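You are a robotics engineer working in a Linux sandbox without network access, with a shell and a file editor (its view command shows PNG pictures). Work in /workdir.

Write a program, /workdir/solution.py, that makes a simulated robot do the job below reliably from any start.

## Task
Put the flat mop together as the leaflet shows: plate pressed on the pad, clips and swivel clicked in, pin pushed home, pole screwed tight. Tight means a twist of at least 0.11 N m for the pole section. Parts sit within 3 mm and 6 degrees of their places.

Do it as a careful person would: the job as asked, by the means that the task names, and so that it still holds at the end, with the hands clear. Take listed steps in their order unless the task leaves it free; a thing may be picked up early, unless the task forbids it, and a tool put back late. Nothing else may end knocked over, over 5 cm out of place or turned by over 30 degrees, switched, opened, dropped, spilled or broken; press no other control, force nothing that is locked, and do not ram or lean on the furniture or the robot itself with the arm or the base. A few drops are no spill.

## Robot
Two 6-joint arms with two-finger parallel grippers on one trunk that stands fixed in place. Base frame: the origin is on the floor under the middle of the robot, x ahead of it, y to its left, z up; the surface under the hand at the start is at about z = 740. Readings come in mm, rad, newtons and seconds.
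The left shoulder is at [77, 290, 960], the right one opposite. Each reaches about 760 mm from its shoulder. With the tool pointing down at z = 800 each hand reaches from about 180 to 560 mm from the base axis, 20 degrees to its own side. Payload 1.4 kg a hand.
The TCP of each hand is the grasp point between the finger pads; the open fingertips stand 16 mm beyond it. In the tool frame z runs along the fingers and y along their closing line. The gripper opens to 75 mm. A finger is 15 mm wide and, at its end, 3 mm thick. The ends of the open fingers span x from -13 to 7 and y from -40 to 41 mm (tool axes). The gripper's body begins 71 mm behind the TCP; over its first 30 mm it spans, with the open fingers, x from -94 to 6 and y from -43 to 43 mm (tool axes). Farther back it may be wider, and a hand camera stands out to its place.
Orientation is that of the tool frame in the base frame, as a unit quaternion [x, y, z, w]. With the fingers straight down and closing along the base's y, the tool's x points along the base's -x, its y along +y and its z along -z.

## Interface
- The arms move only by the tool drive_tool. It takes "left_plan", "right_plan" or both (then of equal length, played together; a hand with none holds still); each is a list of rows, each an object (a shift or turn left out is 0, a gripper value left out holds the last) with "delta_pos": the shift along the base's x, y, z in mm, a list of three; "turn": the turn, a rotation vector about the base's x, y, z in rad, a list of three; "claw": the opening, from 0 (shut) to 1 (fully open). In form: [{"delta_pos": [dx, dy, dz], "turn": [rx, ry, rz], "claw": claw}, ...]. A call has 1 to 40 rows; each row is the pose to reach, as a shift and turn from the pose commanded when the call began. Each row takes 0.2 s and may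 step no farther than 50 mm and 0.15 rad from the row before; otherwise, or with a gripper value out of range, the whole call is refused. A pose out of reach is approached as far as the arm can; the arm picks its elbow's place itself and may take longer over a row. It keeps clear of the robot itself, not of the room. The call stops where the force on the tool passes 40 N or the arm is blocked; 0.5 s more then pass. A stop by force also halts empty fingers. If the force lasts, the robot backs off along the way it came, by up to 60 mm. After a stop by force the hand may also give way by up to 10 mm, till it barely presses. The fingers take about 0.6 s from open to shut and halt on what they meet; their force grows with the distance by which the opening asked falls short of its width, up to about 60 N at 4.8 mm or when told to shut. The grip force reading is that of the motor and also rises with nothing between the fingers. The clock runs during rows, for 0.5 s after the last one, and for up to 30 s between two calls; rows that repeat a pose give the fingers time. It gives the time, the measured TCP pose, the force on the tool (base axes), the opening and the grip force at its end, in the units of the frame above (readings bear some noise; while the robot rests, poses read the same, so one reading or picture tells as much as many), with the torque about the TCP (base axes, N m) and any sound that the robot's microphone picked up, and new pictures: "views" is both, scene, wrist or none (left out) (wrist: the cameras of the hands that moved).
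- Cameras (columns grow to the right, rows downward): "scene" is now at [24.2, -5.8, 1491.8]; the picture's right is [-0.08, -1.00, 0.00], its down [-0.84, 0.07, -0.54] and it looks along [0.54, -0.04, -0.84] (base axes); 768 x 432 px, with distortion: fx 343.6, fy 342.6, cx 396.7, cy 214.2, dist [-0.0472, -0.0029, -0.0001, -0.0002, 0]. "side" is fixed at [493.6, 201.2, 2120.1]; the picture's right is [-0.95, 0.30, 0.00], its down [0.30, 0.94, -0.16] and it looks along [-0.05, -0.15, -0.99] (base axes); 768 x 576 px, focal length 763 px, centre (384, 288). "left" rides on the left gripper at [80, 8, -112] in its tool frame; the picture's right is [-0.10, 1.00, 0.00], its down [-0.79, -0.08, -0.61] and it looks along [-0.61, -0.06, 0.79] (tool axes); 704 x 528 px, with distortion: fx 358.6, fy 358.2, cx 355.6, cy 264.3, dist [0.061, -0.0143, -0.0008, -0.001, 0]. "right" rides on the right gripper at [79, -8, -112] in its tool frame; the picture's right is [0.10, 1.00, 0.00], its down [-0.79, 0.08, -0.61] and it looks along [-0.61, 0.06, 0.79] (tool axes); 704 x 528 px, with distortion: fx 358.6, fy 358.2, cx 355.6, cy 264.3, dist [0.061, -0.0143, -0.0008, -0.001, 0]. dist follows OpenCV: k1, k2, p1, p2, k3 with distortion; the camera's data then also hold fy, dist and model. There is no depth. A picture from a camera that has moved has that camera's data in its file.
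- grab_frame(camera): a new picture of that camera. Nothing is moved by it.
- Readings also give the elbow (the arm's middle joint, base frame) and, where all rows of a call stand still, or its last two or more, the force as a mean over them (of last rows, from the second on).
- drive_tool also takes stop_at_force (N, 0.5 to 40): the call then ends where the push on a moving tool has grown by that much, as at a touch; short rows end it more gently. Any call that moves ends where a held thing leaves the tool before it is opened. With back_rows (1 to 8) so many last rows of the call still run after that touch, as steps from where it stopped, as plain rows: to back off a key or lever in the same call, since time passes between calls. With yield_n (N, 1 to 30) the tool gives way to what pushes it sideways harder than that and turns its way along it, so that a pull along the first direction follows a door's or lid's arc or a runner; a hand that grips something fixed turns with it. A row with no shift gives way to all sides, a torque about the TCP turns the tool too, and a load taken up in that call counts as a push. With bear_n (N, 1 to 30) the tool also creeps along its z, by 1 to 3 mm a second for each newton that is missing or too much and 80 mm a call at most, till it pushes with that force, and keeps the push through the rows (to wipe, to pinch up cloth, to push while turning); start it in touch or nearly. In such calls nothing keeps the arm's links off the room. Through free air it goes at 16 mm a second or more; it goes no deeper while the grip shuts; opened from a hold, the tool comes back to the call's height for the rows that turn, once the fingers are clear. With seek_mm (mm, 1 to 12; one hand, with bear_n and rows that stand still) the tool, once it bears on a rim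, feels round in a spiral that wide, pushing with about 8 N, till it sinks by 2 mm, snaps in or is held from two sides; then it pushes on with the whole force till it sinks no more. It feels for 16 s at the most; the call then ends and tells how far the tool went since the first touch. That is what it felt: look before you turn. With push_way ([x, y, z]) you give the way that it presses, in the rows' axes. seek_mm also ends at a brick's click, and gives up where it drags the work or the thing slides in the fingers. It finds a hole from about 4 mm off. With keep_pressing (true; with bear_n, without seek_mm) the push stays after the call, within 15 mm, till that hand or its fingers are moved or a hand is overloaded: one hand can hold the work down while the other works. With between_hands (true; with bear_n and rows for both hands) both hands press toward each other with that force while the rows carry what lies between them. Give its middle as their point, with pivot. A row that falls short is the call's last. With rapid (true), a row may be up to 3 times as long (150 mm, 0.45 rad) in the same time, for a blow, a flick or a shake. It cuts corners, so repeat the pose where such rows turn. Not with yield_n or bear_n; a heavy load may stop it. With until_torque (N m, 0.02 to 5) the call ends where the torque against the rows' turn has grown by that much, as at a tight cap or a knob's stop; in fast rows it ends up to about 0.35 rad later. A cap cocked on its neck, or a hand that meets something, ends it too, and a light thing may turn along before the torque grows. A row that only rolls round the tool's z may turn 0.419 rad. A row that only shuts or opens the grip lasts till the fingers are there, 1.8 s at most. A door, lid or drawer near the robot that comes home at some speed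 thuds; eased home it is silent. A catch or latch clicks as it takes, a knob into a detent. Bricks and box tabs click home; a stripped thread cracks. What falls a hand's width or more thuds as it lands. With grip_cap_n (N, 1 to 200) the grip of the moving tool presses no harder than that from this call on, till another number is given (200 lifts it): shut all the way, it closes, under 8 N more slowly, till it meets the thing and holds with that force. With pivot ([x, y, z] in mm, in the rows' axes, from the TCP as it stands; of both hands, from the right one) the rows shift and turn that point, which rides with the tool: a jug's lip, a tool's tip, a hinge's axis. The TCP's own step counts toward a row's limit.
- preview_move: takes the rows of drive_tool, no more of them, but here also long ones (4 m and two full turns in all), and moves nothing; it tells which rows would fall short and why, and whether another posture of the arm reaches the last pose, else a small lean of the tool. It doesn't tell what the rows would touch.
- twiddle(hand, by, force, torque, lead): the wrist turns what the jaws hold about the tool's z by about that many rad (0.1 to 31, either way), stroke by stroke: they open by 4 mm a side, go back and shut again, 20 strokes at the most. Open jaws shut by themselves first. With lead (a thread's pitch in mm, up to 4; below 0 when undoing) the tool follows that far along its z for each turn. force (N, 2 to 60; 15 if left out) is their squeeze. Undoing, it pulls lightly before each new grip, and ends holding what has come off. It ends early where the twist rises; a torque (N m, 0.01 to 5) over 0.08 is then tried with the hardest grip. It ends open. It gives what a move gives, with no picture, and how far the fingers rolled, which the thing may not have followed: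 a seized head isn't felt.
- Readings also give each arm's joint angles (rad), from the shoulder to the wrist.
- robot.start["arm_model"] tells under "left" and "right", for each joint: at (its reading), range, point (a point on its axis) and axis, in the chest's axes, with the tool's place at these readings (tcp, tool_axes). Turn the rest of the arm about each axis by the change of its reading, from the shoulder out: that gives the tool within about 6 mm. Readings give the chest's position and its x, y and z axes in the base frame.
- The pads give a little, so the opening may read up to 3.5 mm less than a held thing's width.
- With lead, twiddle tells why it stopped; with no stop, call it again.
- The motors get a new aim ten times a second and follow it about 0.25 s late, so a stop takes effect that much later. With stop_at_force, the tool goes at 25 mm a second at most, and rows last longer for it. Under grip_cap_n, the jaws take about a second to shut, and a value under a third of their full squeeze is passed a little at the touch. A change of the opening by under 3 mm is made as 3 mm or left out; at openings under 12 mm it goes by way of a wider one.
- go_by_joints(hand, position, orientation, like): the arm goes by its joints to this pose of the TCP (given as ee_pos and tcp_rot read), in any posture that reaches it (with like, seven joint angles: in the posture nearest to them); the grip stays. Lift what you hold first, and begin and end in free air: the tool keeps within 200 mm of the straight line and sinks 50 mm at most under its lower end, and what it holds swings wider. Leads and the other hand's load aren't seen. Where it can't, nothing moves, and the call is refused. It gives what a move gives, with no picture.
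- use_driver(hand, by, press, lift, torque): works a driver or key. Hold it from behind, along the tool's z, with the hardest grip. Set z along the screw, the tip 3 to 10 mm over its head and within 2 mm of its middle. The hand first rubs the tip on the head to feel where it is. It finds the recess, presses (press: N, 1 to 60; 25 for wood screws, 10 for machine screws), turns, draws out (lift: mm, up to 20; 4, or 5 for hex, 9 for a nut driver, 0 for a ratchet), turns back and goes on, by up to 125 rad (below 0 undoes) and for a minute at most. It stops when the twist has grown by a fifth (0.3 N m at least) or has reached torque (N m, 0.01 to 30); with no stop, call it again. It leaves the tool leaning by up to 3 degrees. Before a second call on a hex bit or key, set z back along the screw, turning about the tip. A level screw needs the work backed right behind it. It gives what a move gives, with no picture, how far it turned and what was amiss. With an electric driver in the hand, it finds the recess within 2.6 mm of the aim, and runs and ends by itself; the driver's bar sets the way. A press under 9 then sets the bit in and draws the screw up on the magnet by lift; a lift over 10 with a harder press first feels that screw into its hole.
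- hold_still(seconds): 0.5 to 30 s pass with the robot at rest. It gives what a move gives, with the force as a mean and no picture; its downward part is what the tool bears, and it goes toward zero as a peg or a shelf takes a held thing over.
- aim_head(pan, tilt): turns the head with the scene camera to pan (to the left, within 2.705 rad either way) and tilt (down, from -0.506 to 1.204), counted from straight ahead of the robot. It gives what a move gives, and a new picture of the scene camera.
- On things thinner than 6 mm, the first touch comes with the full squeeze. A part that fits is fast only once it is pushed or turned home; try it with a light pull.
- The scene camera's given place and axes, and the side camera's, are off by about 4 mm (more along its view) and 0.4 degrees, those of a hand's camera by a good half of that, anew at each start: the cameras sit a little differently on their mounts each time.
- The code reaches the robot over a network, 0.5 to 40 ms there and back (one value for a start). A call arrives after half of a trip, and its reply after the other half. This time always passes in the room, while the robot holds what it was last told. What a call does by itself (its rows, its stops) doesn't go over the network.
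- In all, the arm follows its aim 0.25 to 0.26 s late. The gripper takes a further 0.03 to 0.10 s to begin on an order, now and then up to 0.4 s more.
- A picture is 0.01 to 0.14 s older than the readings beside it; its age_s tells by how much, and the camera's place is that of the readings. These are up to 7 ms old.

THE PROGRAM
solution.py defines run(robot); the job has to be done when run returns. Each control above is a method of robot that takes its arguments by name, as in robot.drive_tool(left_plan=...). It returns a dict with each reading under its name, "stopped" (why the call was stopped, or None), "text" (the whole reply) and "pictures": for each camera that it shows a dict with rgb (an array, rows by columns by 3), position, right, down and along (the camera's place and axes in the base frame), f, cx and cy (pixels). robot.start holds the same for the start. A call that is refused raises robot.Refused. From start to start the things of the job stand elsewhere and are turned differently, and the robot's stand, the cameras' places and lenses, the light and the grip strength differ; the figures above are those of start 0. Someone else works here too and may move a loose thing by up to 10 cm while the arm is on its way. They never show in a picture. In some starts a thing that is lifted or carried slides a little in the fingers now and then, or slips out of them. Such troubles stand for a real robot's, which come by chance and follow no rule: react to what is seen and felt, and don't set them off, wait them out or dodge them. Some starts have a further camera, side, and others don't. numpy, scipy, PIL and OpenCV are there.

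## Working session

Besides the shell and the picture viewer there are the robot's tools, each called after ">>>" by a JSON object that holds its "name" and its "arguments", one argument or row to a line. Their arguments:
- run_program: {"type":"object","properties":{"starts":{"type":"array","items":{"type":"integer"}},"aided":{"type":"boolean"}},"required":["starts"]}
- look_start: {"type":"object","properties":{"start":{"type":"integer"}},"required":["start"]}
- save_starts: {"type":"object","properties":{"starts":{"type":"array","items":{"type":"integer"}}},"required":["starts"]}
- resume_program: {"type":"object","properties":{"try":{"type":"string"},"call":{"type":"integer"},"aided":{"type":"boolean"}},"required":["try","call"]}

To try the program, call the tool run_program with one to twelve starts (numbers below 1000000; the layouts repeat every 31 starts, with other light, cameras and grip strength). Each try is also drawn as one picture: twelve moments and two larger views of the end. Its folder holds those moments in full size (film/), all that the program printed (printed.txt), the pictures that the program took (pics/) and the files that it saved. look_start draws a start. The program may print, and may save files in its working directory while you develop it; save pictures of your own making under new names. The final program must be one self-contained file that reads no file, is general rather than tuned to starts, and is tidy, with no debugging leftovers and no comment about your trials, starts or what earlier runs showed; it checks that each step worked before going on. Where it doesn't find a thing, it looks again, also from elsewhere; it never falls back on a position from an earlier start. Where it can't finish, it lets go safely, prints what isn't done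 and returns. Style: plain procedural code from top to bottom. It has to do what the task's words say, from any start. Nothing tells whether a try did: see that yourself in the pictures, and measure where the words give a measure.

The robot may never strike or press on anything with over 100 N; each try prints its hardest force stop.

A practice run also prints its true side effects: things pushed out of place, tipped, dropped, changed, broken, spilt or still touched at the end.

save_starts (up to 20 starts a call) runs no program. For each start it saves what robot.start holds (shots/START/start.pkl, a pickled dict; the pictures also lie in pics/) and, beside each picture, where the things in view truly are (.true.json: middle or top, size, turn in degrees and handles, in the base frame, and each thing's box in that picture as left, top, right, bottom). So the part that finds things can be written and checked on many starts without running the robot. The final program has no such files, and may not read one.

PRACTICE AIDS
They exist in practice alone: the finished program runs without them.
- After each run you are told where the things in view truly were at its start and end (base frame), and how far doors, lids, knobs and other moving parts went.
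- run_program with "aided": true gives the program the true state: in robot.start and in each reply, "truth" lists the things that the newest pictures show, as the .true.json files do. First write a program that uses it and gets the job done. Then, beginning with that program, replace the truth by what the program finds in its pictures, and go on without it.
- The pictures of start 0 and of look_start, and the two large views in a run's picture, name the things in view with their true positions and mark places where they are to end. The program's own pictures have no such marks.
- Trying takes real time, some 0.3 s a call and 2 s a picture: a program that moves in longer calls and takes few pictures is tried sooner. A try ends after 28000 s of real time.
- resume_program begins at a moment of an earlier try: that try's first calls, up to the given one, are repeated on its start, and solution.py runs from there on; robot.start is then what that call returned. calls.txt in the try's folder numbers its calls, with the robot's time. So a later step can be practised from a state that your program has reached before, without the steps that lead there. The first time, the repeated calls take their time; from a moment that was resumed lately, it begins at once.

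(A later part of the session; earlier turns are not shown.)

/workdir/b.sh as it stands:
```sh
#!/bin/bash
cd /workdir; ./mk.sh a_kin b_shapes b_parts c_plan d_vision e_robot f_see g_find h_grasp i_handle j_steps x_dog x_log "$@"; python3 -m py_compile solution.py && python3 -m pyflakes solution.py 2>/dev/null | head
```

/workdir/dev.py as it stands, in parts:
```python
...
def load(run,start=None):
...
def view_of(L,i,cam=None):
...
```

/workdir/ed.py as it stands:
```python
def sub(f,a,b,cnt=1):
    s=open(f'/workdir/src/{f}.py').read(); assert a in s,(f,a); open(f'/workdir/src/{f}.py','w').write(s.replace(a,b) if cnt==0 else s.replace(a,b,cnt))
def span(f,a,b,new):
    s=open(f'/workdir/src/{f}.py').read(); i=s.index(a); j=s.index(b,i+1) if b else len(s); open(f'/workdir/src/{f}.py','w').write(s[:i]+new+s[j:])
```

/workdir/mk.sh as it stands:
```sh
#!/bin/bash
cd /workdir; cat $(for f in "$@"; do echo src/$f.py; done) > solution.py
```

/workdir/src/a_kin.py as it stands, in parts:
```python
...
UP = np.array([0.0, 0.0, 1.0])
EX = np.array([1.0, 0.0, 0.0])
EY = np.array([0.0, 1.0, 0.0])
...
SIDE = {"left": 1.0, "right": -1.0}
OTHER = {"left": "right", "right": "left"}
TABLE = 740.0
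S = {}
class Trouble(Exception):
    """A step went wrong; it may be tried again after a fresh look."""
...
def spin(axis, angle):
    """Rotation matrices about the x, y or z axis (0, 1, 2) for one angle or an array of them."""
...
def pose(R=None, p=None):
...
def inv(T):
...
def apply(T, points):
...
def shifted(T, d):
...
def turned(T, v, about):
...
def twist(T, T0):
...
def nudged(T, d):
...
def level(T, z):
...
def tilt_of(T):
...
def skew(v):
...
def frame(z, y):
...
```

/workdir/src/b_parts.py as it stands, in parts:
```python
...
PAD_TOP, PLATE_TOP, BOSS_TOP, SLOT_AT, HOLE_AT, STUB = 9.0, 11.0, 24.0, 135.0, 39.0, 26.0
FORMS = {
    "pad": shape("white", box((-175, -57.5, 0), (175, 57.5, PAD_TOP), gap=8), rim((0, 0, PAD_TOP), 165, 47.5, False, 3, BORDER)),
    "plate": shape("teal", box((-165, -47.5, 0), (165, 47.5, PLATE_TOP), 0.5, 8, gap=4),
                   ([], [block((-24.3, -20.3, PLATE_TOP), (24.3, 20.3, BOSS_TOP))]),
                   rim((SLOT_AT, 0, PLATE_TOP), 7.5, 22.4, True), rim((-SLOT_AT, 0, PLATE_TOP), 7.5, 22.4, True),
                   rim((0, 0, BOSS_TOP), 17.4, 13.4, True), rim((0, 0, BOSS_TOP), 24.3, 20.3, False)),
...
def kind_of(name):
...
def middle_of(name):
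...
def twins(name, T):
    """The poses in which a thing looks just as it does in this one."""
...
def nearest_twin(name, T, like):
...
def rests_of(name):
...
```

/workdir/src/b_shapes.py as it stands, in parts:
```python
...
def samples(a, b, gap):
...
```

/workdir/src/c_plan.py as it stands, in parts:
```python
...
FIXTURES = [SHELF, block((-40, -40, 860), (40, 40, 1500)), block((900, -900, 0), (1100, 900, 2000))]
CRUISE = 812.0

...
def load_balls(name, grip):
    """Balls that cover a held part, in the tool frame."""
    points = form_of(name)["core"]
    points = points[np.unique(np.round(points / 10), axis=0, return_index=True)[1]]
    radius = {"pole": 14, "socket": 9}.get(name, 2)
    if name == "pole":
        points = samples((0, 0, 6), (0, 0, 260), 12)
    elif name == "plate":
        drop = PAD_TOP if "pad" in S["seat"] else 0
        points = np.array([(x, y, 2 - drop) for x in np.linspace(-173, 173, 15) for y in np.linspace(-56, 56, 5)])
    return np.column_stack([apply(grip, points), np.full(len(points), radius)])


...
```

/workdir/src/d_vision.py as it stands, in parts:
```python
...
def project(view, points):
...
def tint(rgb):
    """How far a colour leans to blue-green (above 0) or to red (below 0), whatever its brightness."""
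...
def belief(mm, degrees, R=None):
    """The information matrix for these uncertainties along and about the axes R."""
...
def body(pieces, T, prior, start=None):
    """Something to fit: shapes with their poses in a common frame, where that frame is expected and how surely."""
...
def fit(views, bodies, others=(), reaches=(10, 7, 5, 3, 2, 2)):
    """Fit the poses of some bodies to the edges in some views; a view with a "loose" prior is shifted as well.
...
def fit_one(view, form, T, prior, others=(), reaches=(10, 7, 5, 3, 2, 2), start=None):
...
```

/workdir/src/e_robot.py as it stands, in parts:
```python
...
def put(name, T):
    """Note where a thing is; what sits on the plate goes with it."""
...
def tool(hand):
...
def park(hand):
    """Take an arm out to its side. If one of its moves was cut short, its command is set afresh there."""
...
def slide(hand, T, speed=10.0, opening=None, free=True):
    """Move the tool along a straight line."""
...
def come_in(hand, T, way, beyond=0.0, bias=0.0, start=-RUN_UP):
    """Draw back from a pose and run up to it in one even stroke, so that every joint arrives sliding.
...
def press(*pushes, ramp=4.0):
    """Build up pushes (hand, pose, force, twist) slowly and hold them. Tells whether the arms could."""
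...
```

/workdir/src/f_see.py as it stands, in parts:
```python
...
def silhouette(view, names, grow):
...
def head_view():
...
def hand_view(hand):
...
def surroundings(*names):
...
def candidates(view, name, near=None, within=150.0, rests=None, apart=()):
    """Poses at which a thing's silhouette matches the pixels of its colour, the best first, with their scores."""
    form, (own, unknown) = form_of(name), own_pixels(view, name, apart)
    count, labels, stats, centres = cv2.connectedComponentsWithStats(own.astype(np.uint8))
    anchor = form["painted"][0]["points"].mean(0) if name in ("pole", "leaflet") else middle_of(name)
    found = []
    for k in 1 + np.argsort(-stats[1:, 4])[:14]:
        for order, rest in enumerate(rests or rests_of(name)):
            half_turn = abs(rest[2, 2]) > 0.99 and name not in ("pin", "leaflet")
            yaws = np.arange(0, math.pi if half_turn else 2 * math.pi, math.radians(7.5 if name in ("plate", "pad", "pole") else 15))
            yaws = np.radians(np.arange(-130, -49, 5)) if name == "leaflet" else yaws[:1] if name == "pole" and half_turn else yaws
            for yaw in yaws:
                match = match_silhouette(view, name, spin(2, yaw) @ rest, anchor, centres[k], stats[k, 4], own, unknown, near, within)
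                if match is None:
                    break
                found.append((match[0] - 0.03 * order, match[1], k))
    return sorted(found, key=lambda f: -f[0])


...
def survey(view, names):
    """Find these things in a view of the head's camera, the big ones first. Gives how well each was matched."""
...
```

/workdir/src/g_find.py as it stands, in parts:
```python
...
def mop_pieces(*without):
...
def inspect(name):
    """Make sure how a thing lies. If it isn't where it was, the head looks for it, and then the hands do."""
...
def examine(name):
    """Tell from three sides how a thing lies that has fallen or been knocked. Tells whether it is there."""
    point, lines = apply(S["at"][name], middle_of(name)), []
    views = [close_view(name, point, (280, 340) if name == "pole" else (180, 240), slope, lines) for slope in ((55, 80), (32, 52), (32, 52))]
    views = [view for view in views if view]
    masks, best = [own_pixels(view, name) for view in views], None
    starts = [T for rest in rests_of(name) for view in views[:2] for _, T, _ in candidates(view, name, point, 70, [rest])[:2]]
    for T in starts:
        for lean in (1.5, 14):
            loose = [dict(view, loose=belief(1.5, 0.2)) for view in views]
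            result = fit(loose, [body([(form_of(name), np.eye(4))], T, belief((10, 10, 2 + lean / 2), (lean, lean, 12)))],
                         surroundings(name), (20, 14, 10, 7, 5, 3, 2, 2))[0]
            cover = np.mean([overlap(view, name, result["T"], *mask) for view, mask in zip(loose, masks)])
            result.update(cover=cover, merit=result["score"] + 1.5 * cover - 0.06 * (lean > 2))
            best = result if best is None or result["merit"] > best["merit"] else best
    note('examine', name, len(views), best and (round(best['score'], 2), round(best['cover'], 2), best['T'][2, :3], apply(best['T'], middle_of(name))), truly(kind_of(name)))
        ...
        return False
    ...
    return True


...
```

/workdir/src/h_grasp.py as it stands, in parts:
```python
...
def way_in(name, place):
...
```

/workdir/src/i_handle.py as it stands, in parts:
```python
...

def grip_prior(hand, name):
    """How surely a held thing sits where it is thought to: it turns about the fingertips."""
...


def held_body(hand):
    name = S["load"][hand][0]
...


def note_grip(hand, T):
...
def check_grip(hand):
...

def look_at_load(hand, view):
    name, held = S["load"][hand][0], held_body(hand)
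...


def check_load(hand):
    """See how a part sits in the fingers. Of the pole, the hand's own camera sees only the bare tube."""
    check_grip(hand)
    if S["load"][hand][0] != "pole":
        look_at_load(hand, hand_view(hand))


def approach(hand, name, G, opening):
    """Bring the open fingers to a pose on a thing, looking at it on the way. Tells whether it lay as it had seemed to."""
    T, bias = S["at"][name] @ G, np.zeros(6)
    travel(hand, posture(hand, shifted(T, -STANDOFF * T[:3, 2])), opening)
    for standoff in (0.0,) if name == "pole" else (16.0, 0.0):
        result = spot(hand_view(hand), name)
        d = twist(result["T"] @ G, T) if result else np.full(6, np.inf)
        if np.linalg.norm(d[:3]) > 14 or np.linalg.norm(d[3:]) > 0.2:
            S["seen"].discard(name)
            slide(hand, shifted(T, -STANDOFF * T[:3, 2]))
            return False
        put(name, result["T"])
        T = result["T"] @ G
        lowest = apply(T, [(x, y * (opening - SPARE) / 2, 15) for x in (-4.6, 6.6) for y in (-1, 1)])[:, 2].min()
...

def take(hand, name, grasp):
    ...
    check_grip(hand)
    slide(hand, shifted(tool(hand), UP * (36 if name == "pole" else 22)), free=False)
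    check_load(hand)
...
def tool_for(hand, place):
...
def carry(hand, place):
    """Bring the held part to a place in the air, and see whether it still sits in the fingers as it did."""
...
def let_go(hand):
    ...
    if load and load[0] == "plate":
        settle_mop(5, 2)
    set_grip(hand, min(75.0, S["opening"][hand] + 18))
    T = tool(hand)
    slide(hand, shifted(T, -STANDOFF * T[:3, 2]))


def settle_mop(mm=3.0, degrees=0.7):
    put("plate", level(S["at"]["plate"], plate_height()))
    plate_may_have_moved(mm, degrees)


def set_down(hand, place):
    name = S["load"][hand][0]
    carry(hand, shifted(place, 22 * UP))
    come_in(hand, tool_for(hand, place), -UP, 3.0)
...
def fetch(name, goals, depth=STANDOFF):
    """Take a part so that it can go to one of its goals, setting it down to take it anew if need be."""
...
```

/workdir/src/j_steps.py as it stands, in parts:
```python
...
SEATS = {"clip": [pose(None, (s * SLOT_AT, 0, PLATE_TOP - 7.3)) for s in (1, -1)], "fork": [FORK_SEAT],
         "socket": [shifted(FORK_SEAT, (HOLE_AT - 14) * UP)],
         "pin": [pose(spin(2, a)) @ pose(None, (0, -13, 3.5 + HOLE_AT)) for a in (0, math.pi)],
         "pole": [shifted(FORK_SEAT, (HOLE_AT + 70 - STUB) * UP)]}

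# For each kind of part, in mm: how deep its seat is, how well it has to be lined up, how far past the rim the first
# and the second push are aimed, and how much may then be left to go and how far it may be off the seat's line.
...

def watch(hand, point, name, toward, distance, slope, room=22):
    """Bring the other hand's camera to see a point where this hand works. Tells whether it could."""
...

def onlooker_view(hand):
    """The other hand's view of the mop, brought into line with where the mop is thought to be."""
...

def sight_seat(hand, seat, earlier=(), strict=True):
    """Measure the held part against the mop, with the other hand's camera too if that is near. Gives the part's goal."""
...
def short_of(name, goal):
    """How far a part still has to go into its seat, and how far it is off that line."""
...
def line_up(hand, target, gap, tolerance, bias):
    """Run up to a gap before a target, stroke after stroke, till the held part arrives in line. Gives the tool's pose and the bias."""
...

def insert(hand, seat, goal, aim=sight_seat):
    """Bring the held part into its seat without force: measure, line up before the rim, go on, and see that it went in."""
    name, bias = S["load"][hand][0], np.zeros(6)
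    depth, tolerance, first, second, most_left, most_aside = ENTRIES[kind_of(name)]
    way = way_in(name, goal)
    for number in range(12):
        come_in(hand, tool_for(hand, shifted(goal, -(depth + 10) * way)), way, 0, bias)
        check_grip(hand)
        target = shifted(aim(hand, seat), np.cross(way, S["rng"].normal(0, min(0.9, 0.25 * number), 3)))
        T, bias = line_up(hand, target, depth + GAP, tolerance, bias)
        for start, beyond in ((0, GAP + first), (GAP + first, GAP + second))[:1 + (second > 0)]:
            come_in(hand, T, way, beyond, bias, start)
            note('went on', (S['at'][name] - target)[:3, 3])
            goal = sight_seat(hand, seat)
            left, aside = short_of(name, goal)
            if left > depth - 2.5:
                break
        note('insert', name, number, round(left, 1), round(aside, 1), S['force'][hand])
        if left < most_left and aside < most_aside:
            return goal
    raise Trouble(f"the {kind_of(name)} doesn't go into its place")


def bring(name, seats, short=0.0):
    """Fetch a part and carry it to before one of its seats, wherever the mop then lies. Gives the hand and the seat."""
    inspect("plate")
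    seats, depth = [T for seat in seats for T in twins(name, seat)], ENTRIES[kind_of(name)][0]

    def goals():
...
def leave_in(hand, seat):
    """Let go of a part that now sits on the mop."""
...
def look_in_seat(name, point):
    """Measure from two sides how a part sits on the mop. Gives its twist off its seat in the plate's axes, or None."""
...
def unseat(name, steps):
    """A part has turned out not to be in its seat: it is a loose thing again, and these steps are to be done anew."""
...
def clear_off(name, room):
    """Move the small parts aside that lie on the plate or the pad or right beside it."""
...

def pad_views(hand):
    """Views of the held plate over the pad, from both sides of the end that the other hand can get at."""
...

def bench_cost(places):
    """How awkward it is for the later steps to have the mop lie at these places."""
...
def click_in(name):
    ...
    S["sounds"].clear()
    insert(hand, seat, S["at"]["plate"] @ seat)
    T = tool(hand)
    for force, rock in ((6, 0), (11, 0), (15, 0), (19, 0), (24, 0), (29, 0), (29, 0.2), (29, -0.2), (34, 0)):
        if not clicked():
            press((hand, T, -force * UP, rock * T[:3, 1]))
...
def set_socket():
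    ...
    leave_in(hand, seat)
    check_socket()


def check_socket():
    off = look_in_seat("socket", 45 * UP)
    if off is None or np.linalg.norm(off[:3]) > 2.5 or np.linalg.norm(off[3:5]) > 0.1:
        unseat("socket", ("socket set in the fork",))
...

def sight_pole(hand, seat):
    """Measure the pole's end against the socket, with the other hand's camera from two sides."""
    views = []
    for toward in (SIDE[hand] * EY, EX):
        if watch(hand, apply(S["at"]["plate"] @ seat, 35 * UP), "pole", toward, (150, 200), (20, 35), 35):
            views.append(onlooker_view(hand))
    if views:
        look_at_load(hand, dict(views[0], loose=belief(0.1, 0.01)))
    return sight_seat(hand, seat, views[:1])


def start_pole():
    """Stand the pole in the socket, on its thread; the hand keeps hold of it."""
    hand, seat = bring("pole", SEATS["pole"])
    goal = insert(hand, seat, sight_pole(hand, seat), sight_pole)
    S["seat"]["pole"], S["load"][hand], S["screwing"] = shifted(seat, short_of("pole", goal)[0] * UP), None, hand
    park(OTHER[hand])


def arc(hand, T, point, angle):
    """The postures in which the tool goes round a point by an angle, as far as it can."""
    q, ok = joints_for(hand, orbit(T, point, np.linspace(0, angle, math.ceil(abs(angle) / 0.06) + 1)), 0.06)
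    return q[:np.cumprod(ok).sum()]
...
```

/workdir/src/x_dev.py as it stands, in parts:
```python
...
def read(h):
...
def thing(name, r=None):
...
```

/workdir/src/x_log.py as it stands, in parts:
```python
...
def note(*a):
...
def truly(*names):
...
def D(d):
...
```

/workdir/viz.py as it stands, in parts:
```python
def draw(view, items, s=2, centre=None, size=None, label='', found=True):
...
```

```bash
cd /workdir && cat > ed1.py <<'EOF'
from ed import *
# ---- insertion
span('j_steps', '# For each kind of part, in mm', 'def watch(', '''# For each kind of part, in mm: how deep its seat is, how well it has to be lined up, how much may be left to go in the end,
# how far it may then be off the seat's line, and how far past the rim the pushes are aimed.
ENTRIES = {"clip": (8, 0.6, 5.5, 2.2, (9,)), "fork": (20.5, 0.6, 16.0, 2.2, (9, 22)), "socket": (26, 0.6, 2.0, 2.5, (9, 29, 34, 40)),
           "pin": (32, 0.8, 32.8, 1.4, (6,)), "pole": (26, 1.2, 17.0, 14.0, (10, 20))}
GAP, HOVER = 4.5, 32.0


''')
span('j_steps', 'def onlooker_view(hand):', 'def sight_seat(', '''def dismiss(hand):
    """Send the hand that has looked on back to its side."""
    park(OTHER[hand])
    S["busy"].clear()


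def onlooker_view(hand):
    """The other hand's view of the mop, or else the head's, brought into line with where the mop is thought to be."""
    view = dict(hand_view(OTHER[hand]) if OTHER[hand] in S["busy"] else head_view(), loose=belief(5, 1.2))
    fit([view], [body(mop_pieces(), S["at"]["plate"], belief(0.1, 0.01))], surroundings("plate", *S["seat"]), (24, 16, 10, 7, 5))
    return view


''')
span('j_steps', 'def insert(hand, seat', 'def bring(', '''def insert(hand, seat, goal, aim=sight_seat):
    """Bring the held part into its seat without force: measure, line up before the rim, go on, and see that it went in."""
    name, bias = S["load"][hand][0], np.zeros(6)
    depth, tolerance, most_left, most_aside, pushes = ENTRIES[kind_of(name)]
    way, across = way_in(name, goal), tool(hand)[:3, 1]
    for number in range(10):
        come_in(hand, tool_for(hand, shifted(goal, -(depth + 10) * way)), way, 0, bias)
        check_grip(hand)
        if number == 1 and OTHER[hand] not in S["busy"]:
            watch(hand, goal[:3, 3] - depth * way, name, across * np.sign(across @ (0.5, SIDE[hand], 0)), (160, 220), (22, 40), 30)
        target = shifted(aim(hand, seat), np.cross(way, S["rng"].normal(0, min(1.0, 0.3 * max(0, number - 1)), 3)))
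        T, bias = line_up(hand, target, depth + GAP, tolerance, bias)
        for start, end in zip((-GAP, *pushes), pushes):
            come_in(hand, T, way, GAP + end, bias, GAP + start)
            note('went on', (S['at'][name] - target)[:3, 3])
            goal = sight_seat(hand, seat)
            left, aside = short_of(name, goal)
            if not 1 < left < depth - 2.5:
                break
        note('insert', name, number, round(left, 1), round(aside, 1), S['force'][hand])
        if left < most_left and aside < most_aside:
            return goal
    raise Trouble(f"the {kind_of(name)} doesn't go into its place")


''')
sub('j_steps', '''    seats, depth = [T for seat in seats for T in twins(name, seat)], ENTRIES[kind_of(name)][0]
''', '''    seats, depth = [T for seat in seats for T in twins(name, seat)], ENTRIES[kind_of(name)][0] + POLE_SLIDE * (name == "pole")
''')
sub('j_steps', '''    insert(hand, seat, S["at"]["plate"] @ seat)
    T = tool(hand)
''', '''    insert(hand, seat, S["at"]["plate"] @ seat)
    dismiss(hand)
    T = tool(hand)
''')
sub('j_steps', '''    insert(hand, seat, S["at"]["plate"] @ seat)
    leave_in(hand, seat)
    check_socket()''', '''    insert(hand, seat, S["at"]["plate"] @ seat)
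    dismiss(hand)
    leave_in(hand, seat)
    check_socket()''')

# ---- pad
span('j_steps', 'def pad_views(hand):', 'def bench_cost(', '''def pad_views(hand, pad):
    """Views of the held plate over the pad, from both sides of the end that the other hand can get at."""
    end, views = pad[:3, 0] * np.sign(pad[1, 0] * SIDE[OTHER[hand]]), []
    for side in (-0.8, 0.8):
        if watch(hand, pad[:3, 3] + 125 * end + 15 * UP, "plate", side * EX - end, (220, 300), (35, 55), 30) or (side > 0 and not views):
            views.append(dict(onlooker_view(hand), loose=belief(4, 0.6)))
    return views


def sight_pad(hand, views):
    """Measure the held plate against the pad under it. Gives the plate's goal."""
    pad = body([(FORMS["pad"], np.eye(4))], S["at"]["pad"], belief((4, 4, 1.5), (0.3, 0.3, 1.5)))
    plate, pad = fit([hand_view(hand), *views], [held_body(hand), pad], surroundings("plate", "pad"), (16, 12, 9, 7, 5, 3, 2, 2))
    note('pad', len(views), round(plate['score'], 2), round(pad['score'], 2), round(pad['count']), D(twist(plate['T'], nearest_twin('plate', shifted(pad['T'], 9 * UP), plate['T']))), truly('pad', 'plate'))
    if plate["score"] < 0.35 or pad["score"] < 0.3:
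        raise Trouble("the plate or the pad isn't where it should be")
    note_grip(hand, plate["T"])
    put("pad", pad["T"])
    return nearest_twin("plate", shifted(pad["T"], PAD_TOP * UP), plate["T"])


def pad_hangs_on(views):
    """Tell whether the pad's border shows all round the lifted plate."""
    border = np.vstack([samples((-170, s * 51, 0), (170, s * 51, 0), 6) for s in (1, -1)]
                       + [samples((s * 168.5, -45, 0), (s * 168.5, 45, 0), 3) for s in (1, -1)])
    tints = []
    for view in views:
        image = np.where(silhouette(view, ["plate"], 1) | (view["free"] == 0), np.nan, tint(view["rgb"]))
        pixels = project(view, apply(S["at"]["plate"], border))[None].astype(np.float32)
        tints += [value for value in cv2.remap(image, pixels, None, cv2.INTER_NEAREST, borderValue=np.nan)[0] if np.isfinite(value)]
    note('lifted', len(tints), tints and np.percentile(tints, (10, 20, 50, 90)), truly('pad', 'plate'))
    return len(tints) > 10 and np.percentile(tints, 20) > 0.04


def land_plate(hand, goal, onlooker):
    """Line the plate up over the pad, as a camera that has stood still sees it, and bring it down till it just touches."""
    bias, still = np.zeros(6), onlooker.get("hand") == OTHER[hand] and OTHER[hand] in S["busy"]
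    for gap in (9.0, GAP, GAP, GAP, GAP, GAP):
        T, bias = line_up(hand, goal, gap, 0.55 if gap == GAP else 1.2, bias)
        check_load(hand)
        if still:
            view = dict(hand_view(OTHER[hand]), T=onlooker["T"])
            seen = fit_one(view, FORMS["plate"], S["at"]["plate"], belief((3, 3, 0.3), (0.15, 0.15, 0.3)), surroundings("plate"))
            note('landing', gap, round(seen['score'], 2), D(twist(seen['T'], S['at']['plate'])), D(twist(seen['T'], goal)), truly('pad', 'plate'))
            if seen["score"] > 0.4:
                note_grip(hand, seen["T"])
        left, aside = short_of("plate", goal)
        if gap == GAP and aside < 0.9 and left < GAP + 2:
            break
    come_in(hand, T, -UP, left + 1, bias, 0)
    note('went on', left, (S['at']['plate'] - goal)[:3, 3])


def lay_plate():
    """Set the plate on the pad and press it, till the pad comes up with it."""
    if "pad" not in S["seat"]:
        clear_off("plate", 8)
        clear_off("pad", 12)
        if np.linalg.norm((S["at"]["plate"] - S["at"]["pad"])[:2, 3]) > 60:
            inspect("pad")
    hand, goal = fetch("plate", lambda: twins("plate", shifted(level(S["at"]["pad"], TABLE), PAD_TOP * UP)))
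    carry(hand, shifted(goal, HOVER * UP))
    for force in (26, 32, 36, 36, None):
        come_in(hand, tool_for(hand, shifted(goal, HOVER * UP)), -UP)
        check_load(hand)
        views = pad_views(hand, goal)
        if "pad" in S["seat"]:
            if pad_hangs_on(views):
                return dismiss(hand)
            del S["seat"]["pad"]
            put("pad", shifted(goal, -PAD_TOP * UP))
        if force:
            goal = sight_pad(hand, views)
            land_plate(hand, goal, views[-1])
            T, S["seat"]["pad"] = tool(hand), pose(None, -PAD_TOP * UP)
            press((hand, T, -force * UP), ramp=6)
            press((hand, T, 0 * UP), ramp=8)
            slide(hand, shifted(T, 20 * UP), free=False)
    raise Trouble("the pad doesn't stick to the plate")


''')

# ---- pole
span('j_steps', 'def sight_pole(hand, seat):', 'def start_pole():', '''def sight_pole(hand, seat):
    """Measure the pole's end against the socket from two sides; it may have slid and turned in the fingers."""
    goal, views = S["at"]["plate"] @ seat, []
    gap = short_of("pole", goal)[0]
    for side, toward in enumerate((SIDE[hand] * EY, EX)):
        if watch(hand, apply(goal, (17 + gap / 2) * UP), "pole", toward, (115 + gap, 165 + gap), (20, 35), 35) or (side and not views):
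            views.append(dict(onlooker_view(hand), loose=belief(0.5, 0.1)))
    held, tips, best = held_body(hand), apply(tool(hand), 7 * UP), None
    for angle, slid in itertools.product((0, 4, -4, 8, -8, 12, -12, 16, -16), (0, 17, 34, 51)):
        T = turned(shifted(held["T"], -slid * held["T"][:3, 2]), math.radians(angle) * tool(hand)[:3, 1], tips)
        result = fit([dict(view) for view in views], [body(held["pieces"], T, held["prior"] / 16)], surroundings("pole"), (20, 14, 10, 7, 5, 3, 2, 2))[0]
        best = result if best is None or result["score"] > best["score"] + 0.04 else best
        if best["score"] > 0.7:
            break
    note('pole end', len(views), angle, slid, round(best['score'], 2), round(best['count']), D(twist(best['T'], held['T'])))
    if best["score"] < 0.5:
        raise Trouble("the pole doesn't sit well in the fingers")
    note_grip(hand, best["T"])
    return sight_seat(hand, seat, [dict(view, loose=belief(5, 1.2)) for view in views[:len(views) - (OTHER[hand] in S["busy"])]])


''')
sub('j_steps', '''short_of("pole", goal)[0] * UP), None, hand
    park(OTHER[hand])''', '''short_of("pole", goal)[0] * UP), None, hand
    dismiss(hand)''')
sub('j_steps', '''    settle_mop(5, 2)
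    off = look_in_seat("pole", 35 * UP)
    if off is None:
        unseat("pole", ("pole stood in the socket",))
    if off[2] > 2.5:
        raise Trouble("the pole isn't screwed home")
''', '''    settle_mop(5, 2)
    if check_pole() > 2.5:
        raise Trouble("the pole isn't screwed home")


def check_pole():
    """See that the pole stands in the socket. Gives how far it is from home."""
    off = look_in_seat("pole", 35 * UP)
    if off is None:
        unseat("pole", ("pole stood in the socket",))
    S["seat"]["pole"] = shifted(S["seat"]["pole"], off[2] * UP)
    put("plate", S["at"]["plate"])
    return (S["seat"]["pole"] - SEATS["pole"][0])[2, 3]
''')
sub('j_steps', '''        check_socket()


def run''', '''        check_socket()
    if "pole" in S["seat"]:
        check_pole()


def run''')
sub('i_handle', 'UP * (36 if name == "pole" else 22)', 'UP * (36 + POLE_SLIDE if name == "pole" else 22)')
sub('c_plan', '''        points = samples((0, 0, 6), (0, 0, 260), 12)''', '''        points = samples((0, 0, 6 - np.clip(220 - apply(inv(grip), 7 * UP)[2], 0, POLE_SLIDE)), (0, 0, 260), 12)''')
sub('c_plan', '''    """Balls that cover a held part, in the tool frame."""''', '''    """Balls that cover a held part, in the tool frame; the pole may slide down till its cap meets the fingers."""''')
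sub('c_plan', 'CRUISE = 812.0', 'CRUISE, POLE_SLIDE = 812.0, 50.0')
span('i_handle', 'def look_at_load(hand, view):', 'def approach(', '''def check_load(hand):
    """See how a part sits in the fingers. Of the pole, the hand's own camera sees only the bare tube."""
    check_grip(hand)
    name, held = S["load"][hand][0], held_body(hand)
    if name == "pole":
        return
    views, others = [hand_view(hand)], surroundings(name, *(S["seat"] if name == "plate" else ()))
    result = fit(views, [held], others, (14, 10, 7, 5, 3, 2, 2))[0]
    for _ in range(8):
        if result["score"] < 0.55:
            start = nudged(held["T"], S["rng"].multivariate_normal(np.zeros(6), 8 * np.linalg.inv(held["prior"])))
            again = fit(views, [dict(held, prior=held["prior"] / 16, start=start)], others, (20, 14, 10, 7, 5, 3, 2, 2))[0]
            result = again if again["score"] > result["score"] + 0.08 else result
    note('load', name, round(result['score'], 2), round(result['count']), D(twist(inv(tool(hand)) @ result['T'], S['load'][hand][1])))
    if result["score"] < 0.3:
        raise Trouble(f"the {kind_of(name)} doesn't sit well in the fingers")
    note_grip(hand, result["T"])


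''')
EOF
python3 ed1.py && ./b.sh m1 && cat viz.py | head -40
```

```text
def draw(view, items, s=2, centre=None, size=None, label='', found=True):
    h, w = view['free'].shape
    if centre is None: centre, size = (w / 2, h / 2), (w, h)
    o = np.array(centre) - np.array(size) / 2
    M = np.float32([[s, 0, -s * o[0]], [0, s, -s * o[1]]])
    img = view['rgb'].copy(); img[view['free'] == 0, 0] += 30
    im = cv2.warpAffine(np.clip(img[:, :, ::-1], 0, 255).astype(np.uint8), M, (int(size[0] * s), int(size[1] * s)), flags=cv2.INTER_CUBIC)
    for it in items:
        form, T = it[:2]
        X, uv, n, k, _ = visible_edges(view, form, T, it[2] if len(it) > 2 else ())
        if not len(X): continue
        off, q = find_edges(view, form['colour'], uv, n, k, 3)
        for a, b, c in zip(uv, off, q):
            col = (0, 255, 0) if c > 0.3 and abs(b) < 0.8 else (0, 255, 255) if c > 0.3 else (255, 0, 255)
            cv2.circle(im, tuple(np.round((a - o) * s * 8).astype(int)), 8, col, -1, cv2.LINE_AA, 3)
    cv2.putText(im, label, (3, 14), 0, 0.5, (0, 255, 255), 1)
    return im
```

```bash
cd /workdir && cat > t40.py <<'EOF'
exec(open('dev.py').read())
exec(open('src/i_handle.py').read()); exec(open('src/j_steps.py').read())
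import time
def truth_of(L,i,n):
    e=[e for e in L[:i+1] if e.get('truth')]
    for x in e[::-1]:
        for t in x['truth']:
            if n in t['name']: return t['centre'],t['yaw'],t['tilt']
def test(run,st,ids,hand='right'):
    L=load(run,st); views=[]
    for i in ids:
        v=dict(view_of(L,i),loose=belief(5,1.2))
        fit([v], [body(mop_pieces(), S["at"]["plate"], belief(0.1, 0.01))], surroundings("plate", *S["seat"]), (24, 16, 10, 7, 5))
        views.append(dict(v,loose=belief(0.5,0.1)))
    held, tips, best = held_body(hand), apply(tool(hand), 7 * UP), None
    t=time.time()
    for angle, slid in itertools.product((0, 4, -4, 8, -8, 12, -12, 16, -16), (0, 17, 34, 51)):
        T = turned(shifted(held["T"], -slid * held["T"][:3, 2]), math.radians(angle) * tool(hand)[:3, 1], tips)
        result = fit([dict(view) for view in views], [body(held["pieces"], T, held["prior"] / 16)], surroundings("pole"), (20, 14, 10, 7, 5, 3, 2, 2))[0]
        if best is None or result["score"] > best["score"] + 0.04: print('  ',angle,slid,round(result['score'],2),round(result['count']))
        best = result if best is None or result["score"] > best["score"] + 0.04 else best
        if best["score"] > 0.7:
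            break
    print(run,st,ids,round(time.time()-t,1),apply(best['T'],133*UP),np.degrees(tilt_of(best['T'])),'plate',S['at']['plate'][:3,3],truth_of(L,ids[-1],'section'),truth_of(L,ids[-1],'plate'))
    return [draw(v,[(FORMS['pole'],best['T'])],1) for v in views]
ims=test(36,1,[359,361])+test(36,1,[448,450])+test(36,11,[366,368])
cv2.imwrite('v/a.png',cv2.resize(np.vstack([np.hstack(ims[k:k+2]) for k in (0,2,4)]),None,fx=0.75,fy=0.75))
EOF
python3 t40.py
```

```text
   0 0 0.23 28
   0 17 0.6 61
   0 34 0.74 73
36 1 [359, 361] 0.1 [406.54 -57.92 982.96] 3.4555090171276133 plate [406.6  -43.06 749.  ] ([415.0, -42.0, 982.0], 76.0, 8) ([413.0, -40.0, 761.0], -104.0, 0)
   0 0 0.36 42
36 1 [448, 450] 1.2 [ 404.79  -45.33 1009.75] 1.302050566215821 plate [406.16 -42.84 749.  ] ([411.0, -45.0, 1034.0], 112.0, 178) ([413.0, -40.0, 761.0], -104.0, 0)
   0 0 0.65 75
36 11 [366, 368] 1.2 [ 374.03  -13.63 1015.98] 0.7051291529359838 plate [373.02 -17.25 749.  ] ([377.0, -15.0, 1015.0], 11.0, 0) ([376.0, -18.0, 761.0], -109.0, 0)
```

```bash
cd /workdir && cat > ed1.py <<'EOF'
from ed import *
span('j_steps', '    held, tips, best = held_body(hand), apply(tool(hand), 7 * UP), None', '    return sight_seat(hand, seat, [dict', '''    best = find_pole_end(hand, views)
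    if best["score"] < 0.5:
        raise Trouble("the pole doesn't sit well in the fingers")
    note_grip(hand, best["T"])
''')
sub('j_steps', 'def sight_pole(hand, seat):\n    """Measure the pole\'s end against the socket from two sides; it may have slid and turned in the fingers."""', '''def find_pole_end(hand, views):
    """Fit the held pole, which may have slid down and turned in the fingers."""
    pole, tips, fits = S["at"]["pole"], apply(tool(hand), 7 * UP), []
    for angle, slid in itertools.product(range(-16, 17, 4), (0, 17, 34, 51)):
        T = turned(shifted(pole, -slid * pole[:3, 2]), math.radians(angle) * tool(hand)[:3, 1], tips)
        prior = about(tips - T[:3, 3], belief((1.5, 1.5, 12), 5, T[:3, :3]))
        result = fit([dict(view) for view in views], [body([(FORMS["pole"], np.eye(4))], T, prior)], surroundings("pole"),
                     (20, 14, 10, 7, 5, 3, 2, 2))[0]
        fits.append(dict(result, merit=result["score"] - 0.002 * abs(angle) - 0.001 * slid))
    best = max(fits, key=lambda result: result["merit"])
    note('pole end', len(views), round(best['score'], 2), round(best['count']), D(twist(best['T'], pole)), truly('section'))
    return best


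def sight_pole(hand, seat):
    """Measure the pole's end against the socket, with the other hand's camera from two sides."""''')
span('i_handle', 'def grip_prior(', 'def held_body(', '''def about(offset, prior):
    """A belief about a point at this offset from a thing's origin, as a belief about the thing."""
    lever = np.eye(6)
    lever[:3, 3:] = -skew(offset)
    return lever.T @ prior @ lever


def grip_prior(hand, name):
    """How surely a held thing sits where it is thought to: it turns about the fingertips."""
    return about((apply(tool(hand), 7 * UP) - S["at"][name][:3, 3]) * (name != "plate"),
                 belief((1.5, 0.7, 1.5), (3, 3, 3) if name in ("socket", "pole") else (1.2, 3, 1.2), tool(hand)[:3, :3]))


''')
EOF
python3 ed1.py; python3 - <<'EOF'
s=open('/workdir/t40.py').read()
i=s.index("    held, tips, best ="); j=s.index("    print(run,st,ids")
s=s[:i]+"    t=time.time(); best=find_pole_end(hand,views)\n"+s[j:]
s=s.replace("import time","import time\ntruly=lambda *a:''")
s=s.replace("ims=test(36,1,[359,361])+test(36,1,[448,450])+test(36,11,[366,368])","ims=test(36,1,[359,361])+test(36,1,[448,450])+test(36,11,[366,368]); test(36,11,[374,376]); test(36,11,[392,394])")
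open('/workdir/t40.py','w').write(s)
EOF
python3 t40.py
```

```text
pole end 2 0.58 62 [  1.62 -20.41 -30.58  -5.52  -0.53   1.06] 
36 1 [359, 361] 1.3 [408.05 -53.43 982.16] 6.343023484951253 plate [406.6  -43.06 749.  ] ([415.0, -42.0, 982.0], 76.0, 8) ([413.0, -40.0, 761.0], -104.0, 0)
pole end 2 0.33 39 [-0.81  0.02 -3.69  0.06  0.24 -0.17] 
36 1 [448, 450] 1.4 [ 405.16  -43.32 1009.7 ] 0.4003596920380811 plate [406.16 -42.84 749.  ] ([411.0, -45.0, 1034.0], 112.0, 178) ([413.0, -40.0, 761.0], -104.0, 0)
pole end 2 0.66 73 [-1.    0.96  1.43 -0.75  0.47  1.61] 
36 11 [366, 368] 1.4 [ 373.88  -12.94 1015.68] 0.575545060791601 plate [373.02 -17.25 749.  ] ([377.0, -15.0, 1015.0], 11.0, 0) ([376.0, -18.0, 761.0], -109.0, 0)
pole end 2 0.7 81 [ 1.42 -4.3   0.36 -1.26 -0.66  0.43] 
36 11 [374, 376] 1.3 [ 371.22  -18.31 1004.3 ] 1.0028516188467038 plate [372.8  -17.59 748.85] ([374.0, -17.0, 1003.0], 11.0, 1) ([376.0, -18.0, 761.0], -109.0, 0)
pole end 2 0.51 59 [ 7.88 15.78  3.69  4.47 -2.69 -3.18] 
36 11 [392, 394] 1.4 [ 374.25  -11.27 1007.62] 4.965715467135918 plate [372.62 -17.24 748.41] ([375.0, -15.0, 1005.0], 11.0, 3) ([363.0, -25.0, 761.0], -109.0, 0)
```

View /workdir/v/a.png

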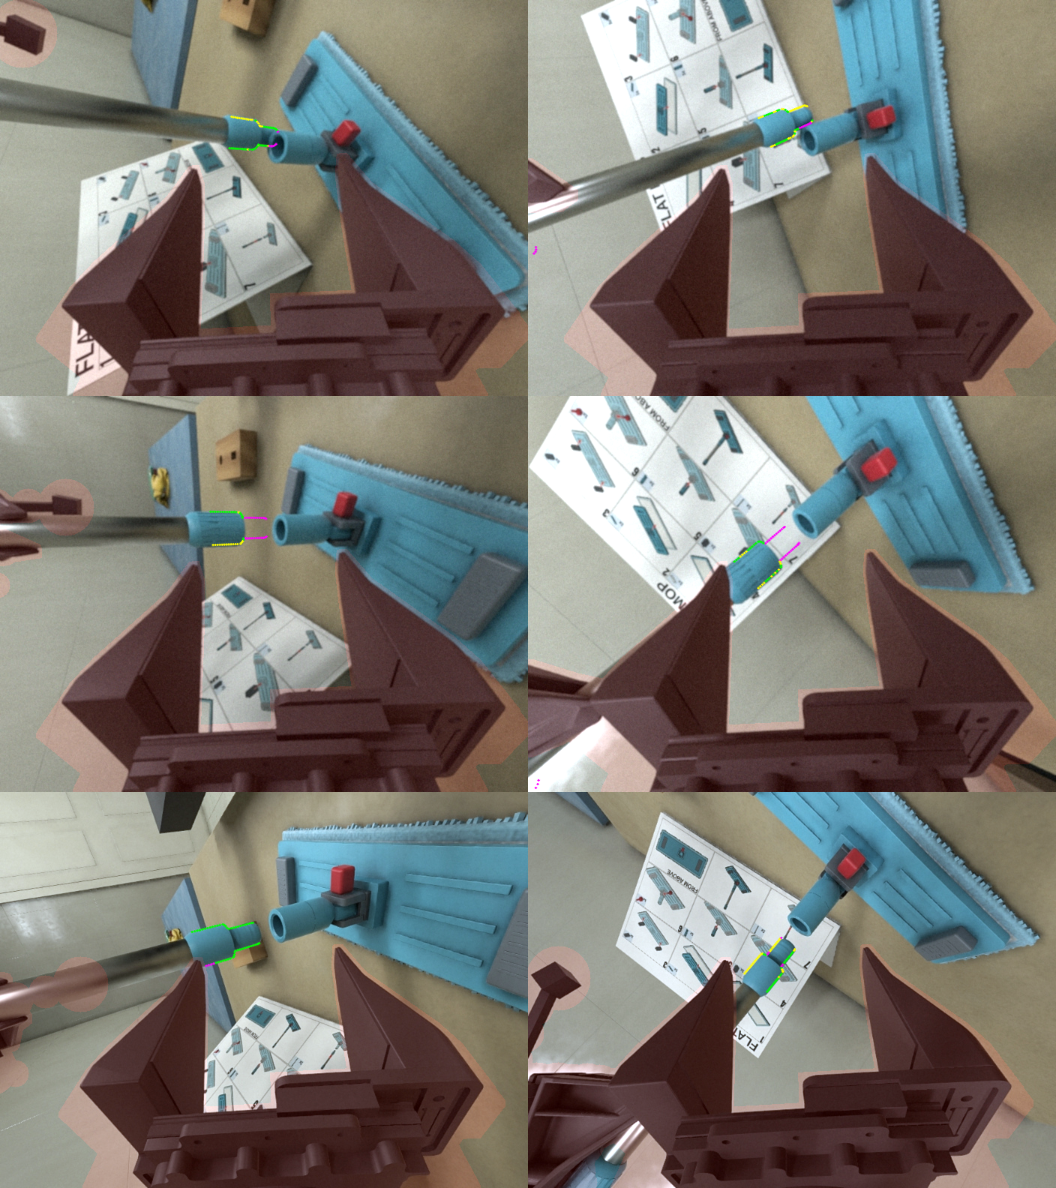

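```bash
cd /workdir && python3 - <<'EOF'
from ed import *
sub('j_steps','views.append(dict(onlooker_view(hand), loose=belief(0.5, 0.1)))','views.append(dict(onlooker_view(hand), loose=belief(1.5, 0.4)))')
EOF
sed -i 's/loose=belief(0.5,0.1)/loose=belief(1.5,0.4)/' t40.py; python3 t40.py
cat > t41.py <<'EOF'
exec(open('dev.py').read())
import time
truly=lambda *a:''
L=load(36,1)
def ex(ids):
    views=[view_of(L,i) for i in ids]
    it=iter(views)
    global close_view
    close_view=lambda *a,**k: next(it)
    t=time.time(); ok=examine('pole'); T=S['at']['pole']
    print(ids,ok,round(time.time()-t,1),'foot',T[:3,3],'dir',T[:3,2])
    return [draw(v,[(FORMS['pole'],T)],1) for v in views]
ims=[]
for ids in ([381,383,385],[389,391,393],[409,411,413],[417,419,421],[425,427,429],[433,435,437]): ims.append(np.hstack(ex(ids)))
cv2.imwrite('v/a.png',cv2.resize(np.vstack(ims),None,fx=0.5,fy=0.5))
for i in (377,387,405,415):
    v=view_of(L,i); T0=S['at']['pole']; m=survey(v,['pole']); print(i,m,S['at']['pole'][:3,3],S['at']['pole'][:3,2])
EOF
python3 t41.py
```

```text
pole end 2 0.71 69 [  0.78 -16.94 -29.41  -4.    -0.36   1.37] 
36 1 [359, 361] 1.5 [407.61 -53.47 983.66] 4.814536653824611 plate [406.6  -43.06 749.  ] ([415.0, -42.0, 982.0], 76.0, 8) ([413.0, -40.0, 761.0], -104.0, 0)
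pole end 2 0.35 41 [-1.15  0.9  -3.48  0.39  0.33 -0.42] 
36 1 [448, 450] 1.4 [ 405.01  -43.22 1009.91] 0.6486465764996759 plate [406.16 -42.84 749.  ] ([411.0, -45.0, 1034.0], 112.0, 178) ([413.0, -40.0, 761.0], -104.0, 0)
pole end 2 0.69 77 [-0.64  0.32  1.96 -1.45  0.44  2.17] 
36 11 [366, 368] 1.5 [ 374.14  -11.97 1016.18] 1.271709498573709 plate [373.02 -17.25 749.  ] ([377.0, -15.0, 1015.0], 11.0, 0) ([376.0, -18.0, 761.0], -109.0, 0)
pole end 2 0.81 94 [ 4.27 -7.62 -1.42 -2.5  -1.42  0.22] 
36 11 [374, 376] 1.4 [ 372.3   -18.77 1002.42] 2.4006270643280763 plate [372.8  -17.59 748.85] ([374.0, -17.0, 1003.0], 11.0, 1) ([376.0, -18.0, 761.0], -109.0, 0)
pole end 2 0.6 69 [ 8.01 13.72  3.36  3.85 -2.7  -2.32] 
36 11 [392, 394] 1.4 [ 374.45  -11.94 1007.39] 4.446143973187477 plate [372.62 -17.24 748.41] ([375.0, -15.0, 1005.0], 11.0, 3) ([363.0, -25.0, 761.0], -109.0, 0)
examine pole 3 (0.19, 0.44, array([-0.  ,  1.  , -0.01]), array([ 442.09, -372.48,  753.93])) 
[381, 383, 385] False 0.6 foot [ 430.74 -512.41  753.91] dir [ 0.15  0.99 -0.  ]
examine pole 3 (0.36, 0.62, array([ 0.09,  0.99, -0.08]), array([ 449.73, -374.58,  752.47])) 
[389, 391, 393] True 0.6 foot [ 460.97 -242.53  763.68] dir [-0.08 -0.99 -0.08]
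examine pole 3 (0.16, 0.5, array([-0.  ,  1.  , -0.01]), array([ 435.17, -372.39,  751.87])) 
[409, 411, 413] False 0.6 foot [ 430.2  -510.62  753.88] dir [ 0.14  0.99 -0.  ]
examine pole 3 (0.13, 0.24, array([0.  , 1.  , 0.03]), array([ 377.74, -361.92,  760.  ])) 
[417, 419, 421] False 0.3 foot [ 430.17 -510.77  753.89] dir [ 0.14  0.99 -0.  ]
examine pole 3 (0.16, 0.39, array([-0.,  1.,  0.]), array([ 435.68, -372.9 ,  754.24])) 
[425, 427, 429] False 0.3 foot [ 467.42 -235.98  753.82] dir [-0.13 -0.99 -0.  ]
examine pole 3 (0.47, 0.64, array([ 0.  ,  1.  , -0.02]), array([ 451.17, -356.99,  752.12])) 
[433, 435, 437] True 0.6 foot [ 470.13 -225.37  754.32] dir [-0.14 -0.99 -0.02]
377 {'pole': 0.5902427434921265} [ 430.78 -512.48  753.91] [ 0.15  0.99 -0.  ]
387 {'pole': 0.5837332010269165} [ 430.94 -512.53  753.91] [ 0.15  0.99 -0.  ]
405 {'pole': 0.6273229122161865} [ 430.38 -510.88  753.89] [ 0.14  0.99 -0.  ]
415 {'pole': 0.6337603330612183} [ 429.97 -511.27  753.89] [ 0.14  0.99 -0.  ]
```

```bash
cd /workdir && python3 - <<'EOF'
from ed import *
sub('g_find','''    starts = [T for rest in rests_of(name) for view in views[:2] for _, T, _ in candidates(view, name, point, 70, [rest])[:2]]
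''','''    starts = [T for rest in rests_of(name) for view in views for _, T, _ in candidates(view, name, point, 70, [rest])[:2]] + [S["at"][name]]
    if name == "pole":
        starts += [T @ pose(spin(0, math.pi), 2 * middle_of(name)) for T in starts if T[2, 2] < 0.9]
''')
sub('f_see','math.radians(7.5 if name in ("plate", "pad", "pole") else 15))','math.radians({"plate": 7.5, "pad": 7.5, "pole": 3}.get(name, 15)))')
EOF
python3 t41.py
```

```text
examine pole 3 (0.93, 0.84, array([ 0., -1.,  0.]), array([ 450.91, -384.74,  752.91])) 
[381, 383, 385] True 2.0 foot [ 429.37 -515.98  752.39] dir [0.16 0.99 0.  ]
examine pole 3 (0.9, 0.87, array([0., 1., 0.]), array([ 450.15, -383.5 ,  753.45])) 
[389, 391, 393] True 2.0 foot [ 428.8  -514.77  753.4 ] dir [0.16 0.99 0.  ]
examine pole 3 (0.92, 0.88, array([-0.,  1., -0.]), array([ 447.1 , -383.26,  753.22])) 
[409, 411, 413] True 2.0 foot [ 427.24 -514.77  753.58] dir [ 0.15  0.99 -0.  ]
examine pole 3 (0.91, 0.89, array([ 0.  , -1.  ,  0.01]), array([ 447.74, -381.7 ,  753.28])) 
[417, 419, 421] True 1.4 foot [ 428.22 -513.25  752.34] dir [0.15 0.99 0.01]
examine pole 3 (0.91, 0.85, array([-0., -1., -0.]), array([ 448.13, -382.44,  753.78])) 
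[425, 427, 429] True 1.5 foot [ 428.24 -513.94  753.95] dir [ 0.15  0.99 -0.  ]
examine pole 3 (0.9, 0.88, array([-0.  , -1.  ,  0.01]), array([ 447.69, -382.06,  752.73])) 
[433, 435, 437] True 1.8 foot [ 428.04 -513.59  751.95] dir [0.15 0.99 0.01]
377 {'pole': 0.6501508951187134} [ 430.75 -512.48  753.93] [ 0.15  0.99 -0.  ]
387 {'pole': 0.6443830728530884} [ 430.91 -512.55  753.93] [ 0.15  0.99 -0.  ]
405 {'pole': 0.5014685106277466} [ 430.38 -510.67  753.9 ] [ 0.14  0.99 -0.  ]
415 {'pole': 0.5503255128860474} [ 429.92 -511.3   753.91] [ 0.14  0.99 -0.  ]
```

```bash
cd /workdir && cat src/x_dog.py && sed -i 's/4000/3300/' src/x_dog.py && ./b.sh m1
```

```text
# ---- development watchdog
import threading as _th, ctypes as _ct
_DOG = {'t': time.time(), 'in_call': False, 'n': 0, 't0': time.time(), 'limit': 4000}


class Watchdog(BaseException):
    pass


def _watch(ident):
    while not _DOG.get('done'):
        _th.Event().wait(2)
        if (not _DOG['in_call'] and time.time() - _DOG['t'] > 150) or time.time() - _DOG['t0'] > _DOG['limit']:
            _ct.pythonapi.PyThreadState_SetAsyncExc(_ct.c_ulong(ident), _ct.py_object(Watchdog))
            _DOG['t'] = time.time(); _DOG['t0'] += 60


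def start_dog():
    _DOG.update(t=time.time(), t0=time.time(), done=False)
    _th.Thread(target=_watch, args=(_th.get_ident(),), daemon=True).start()
```

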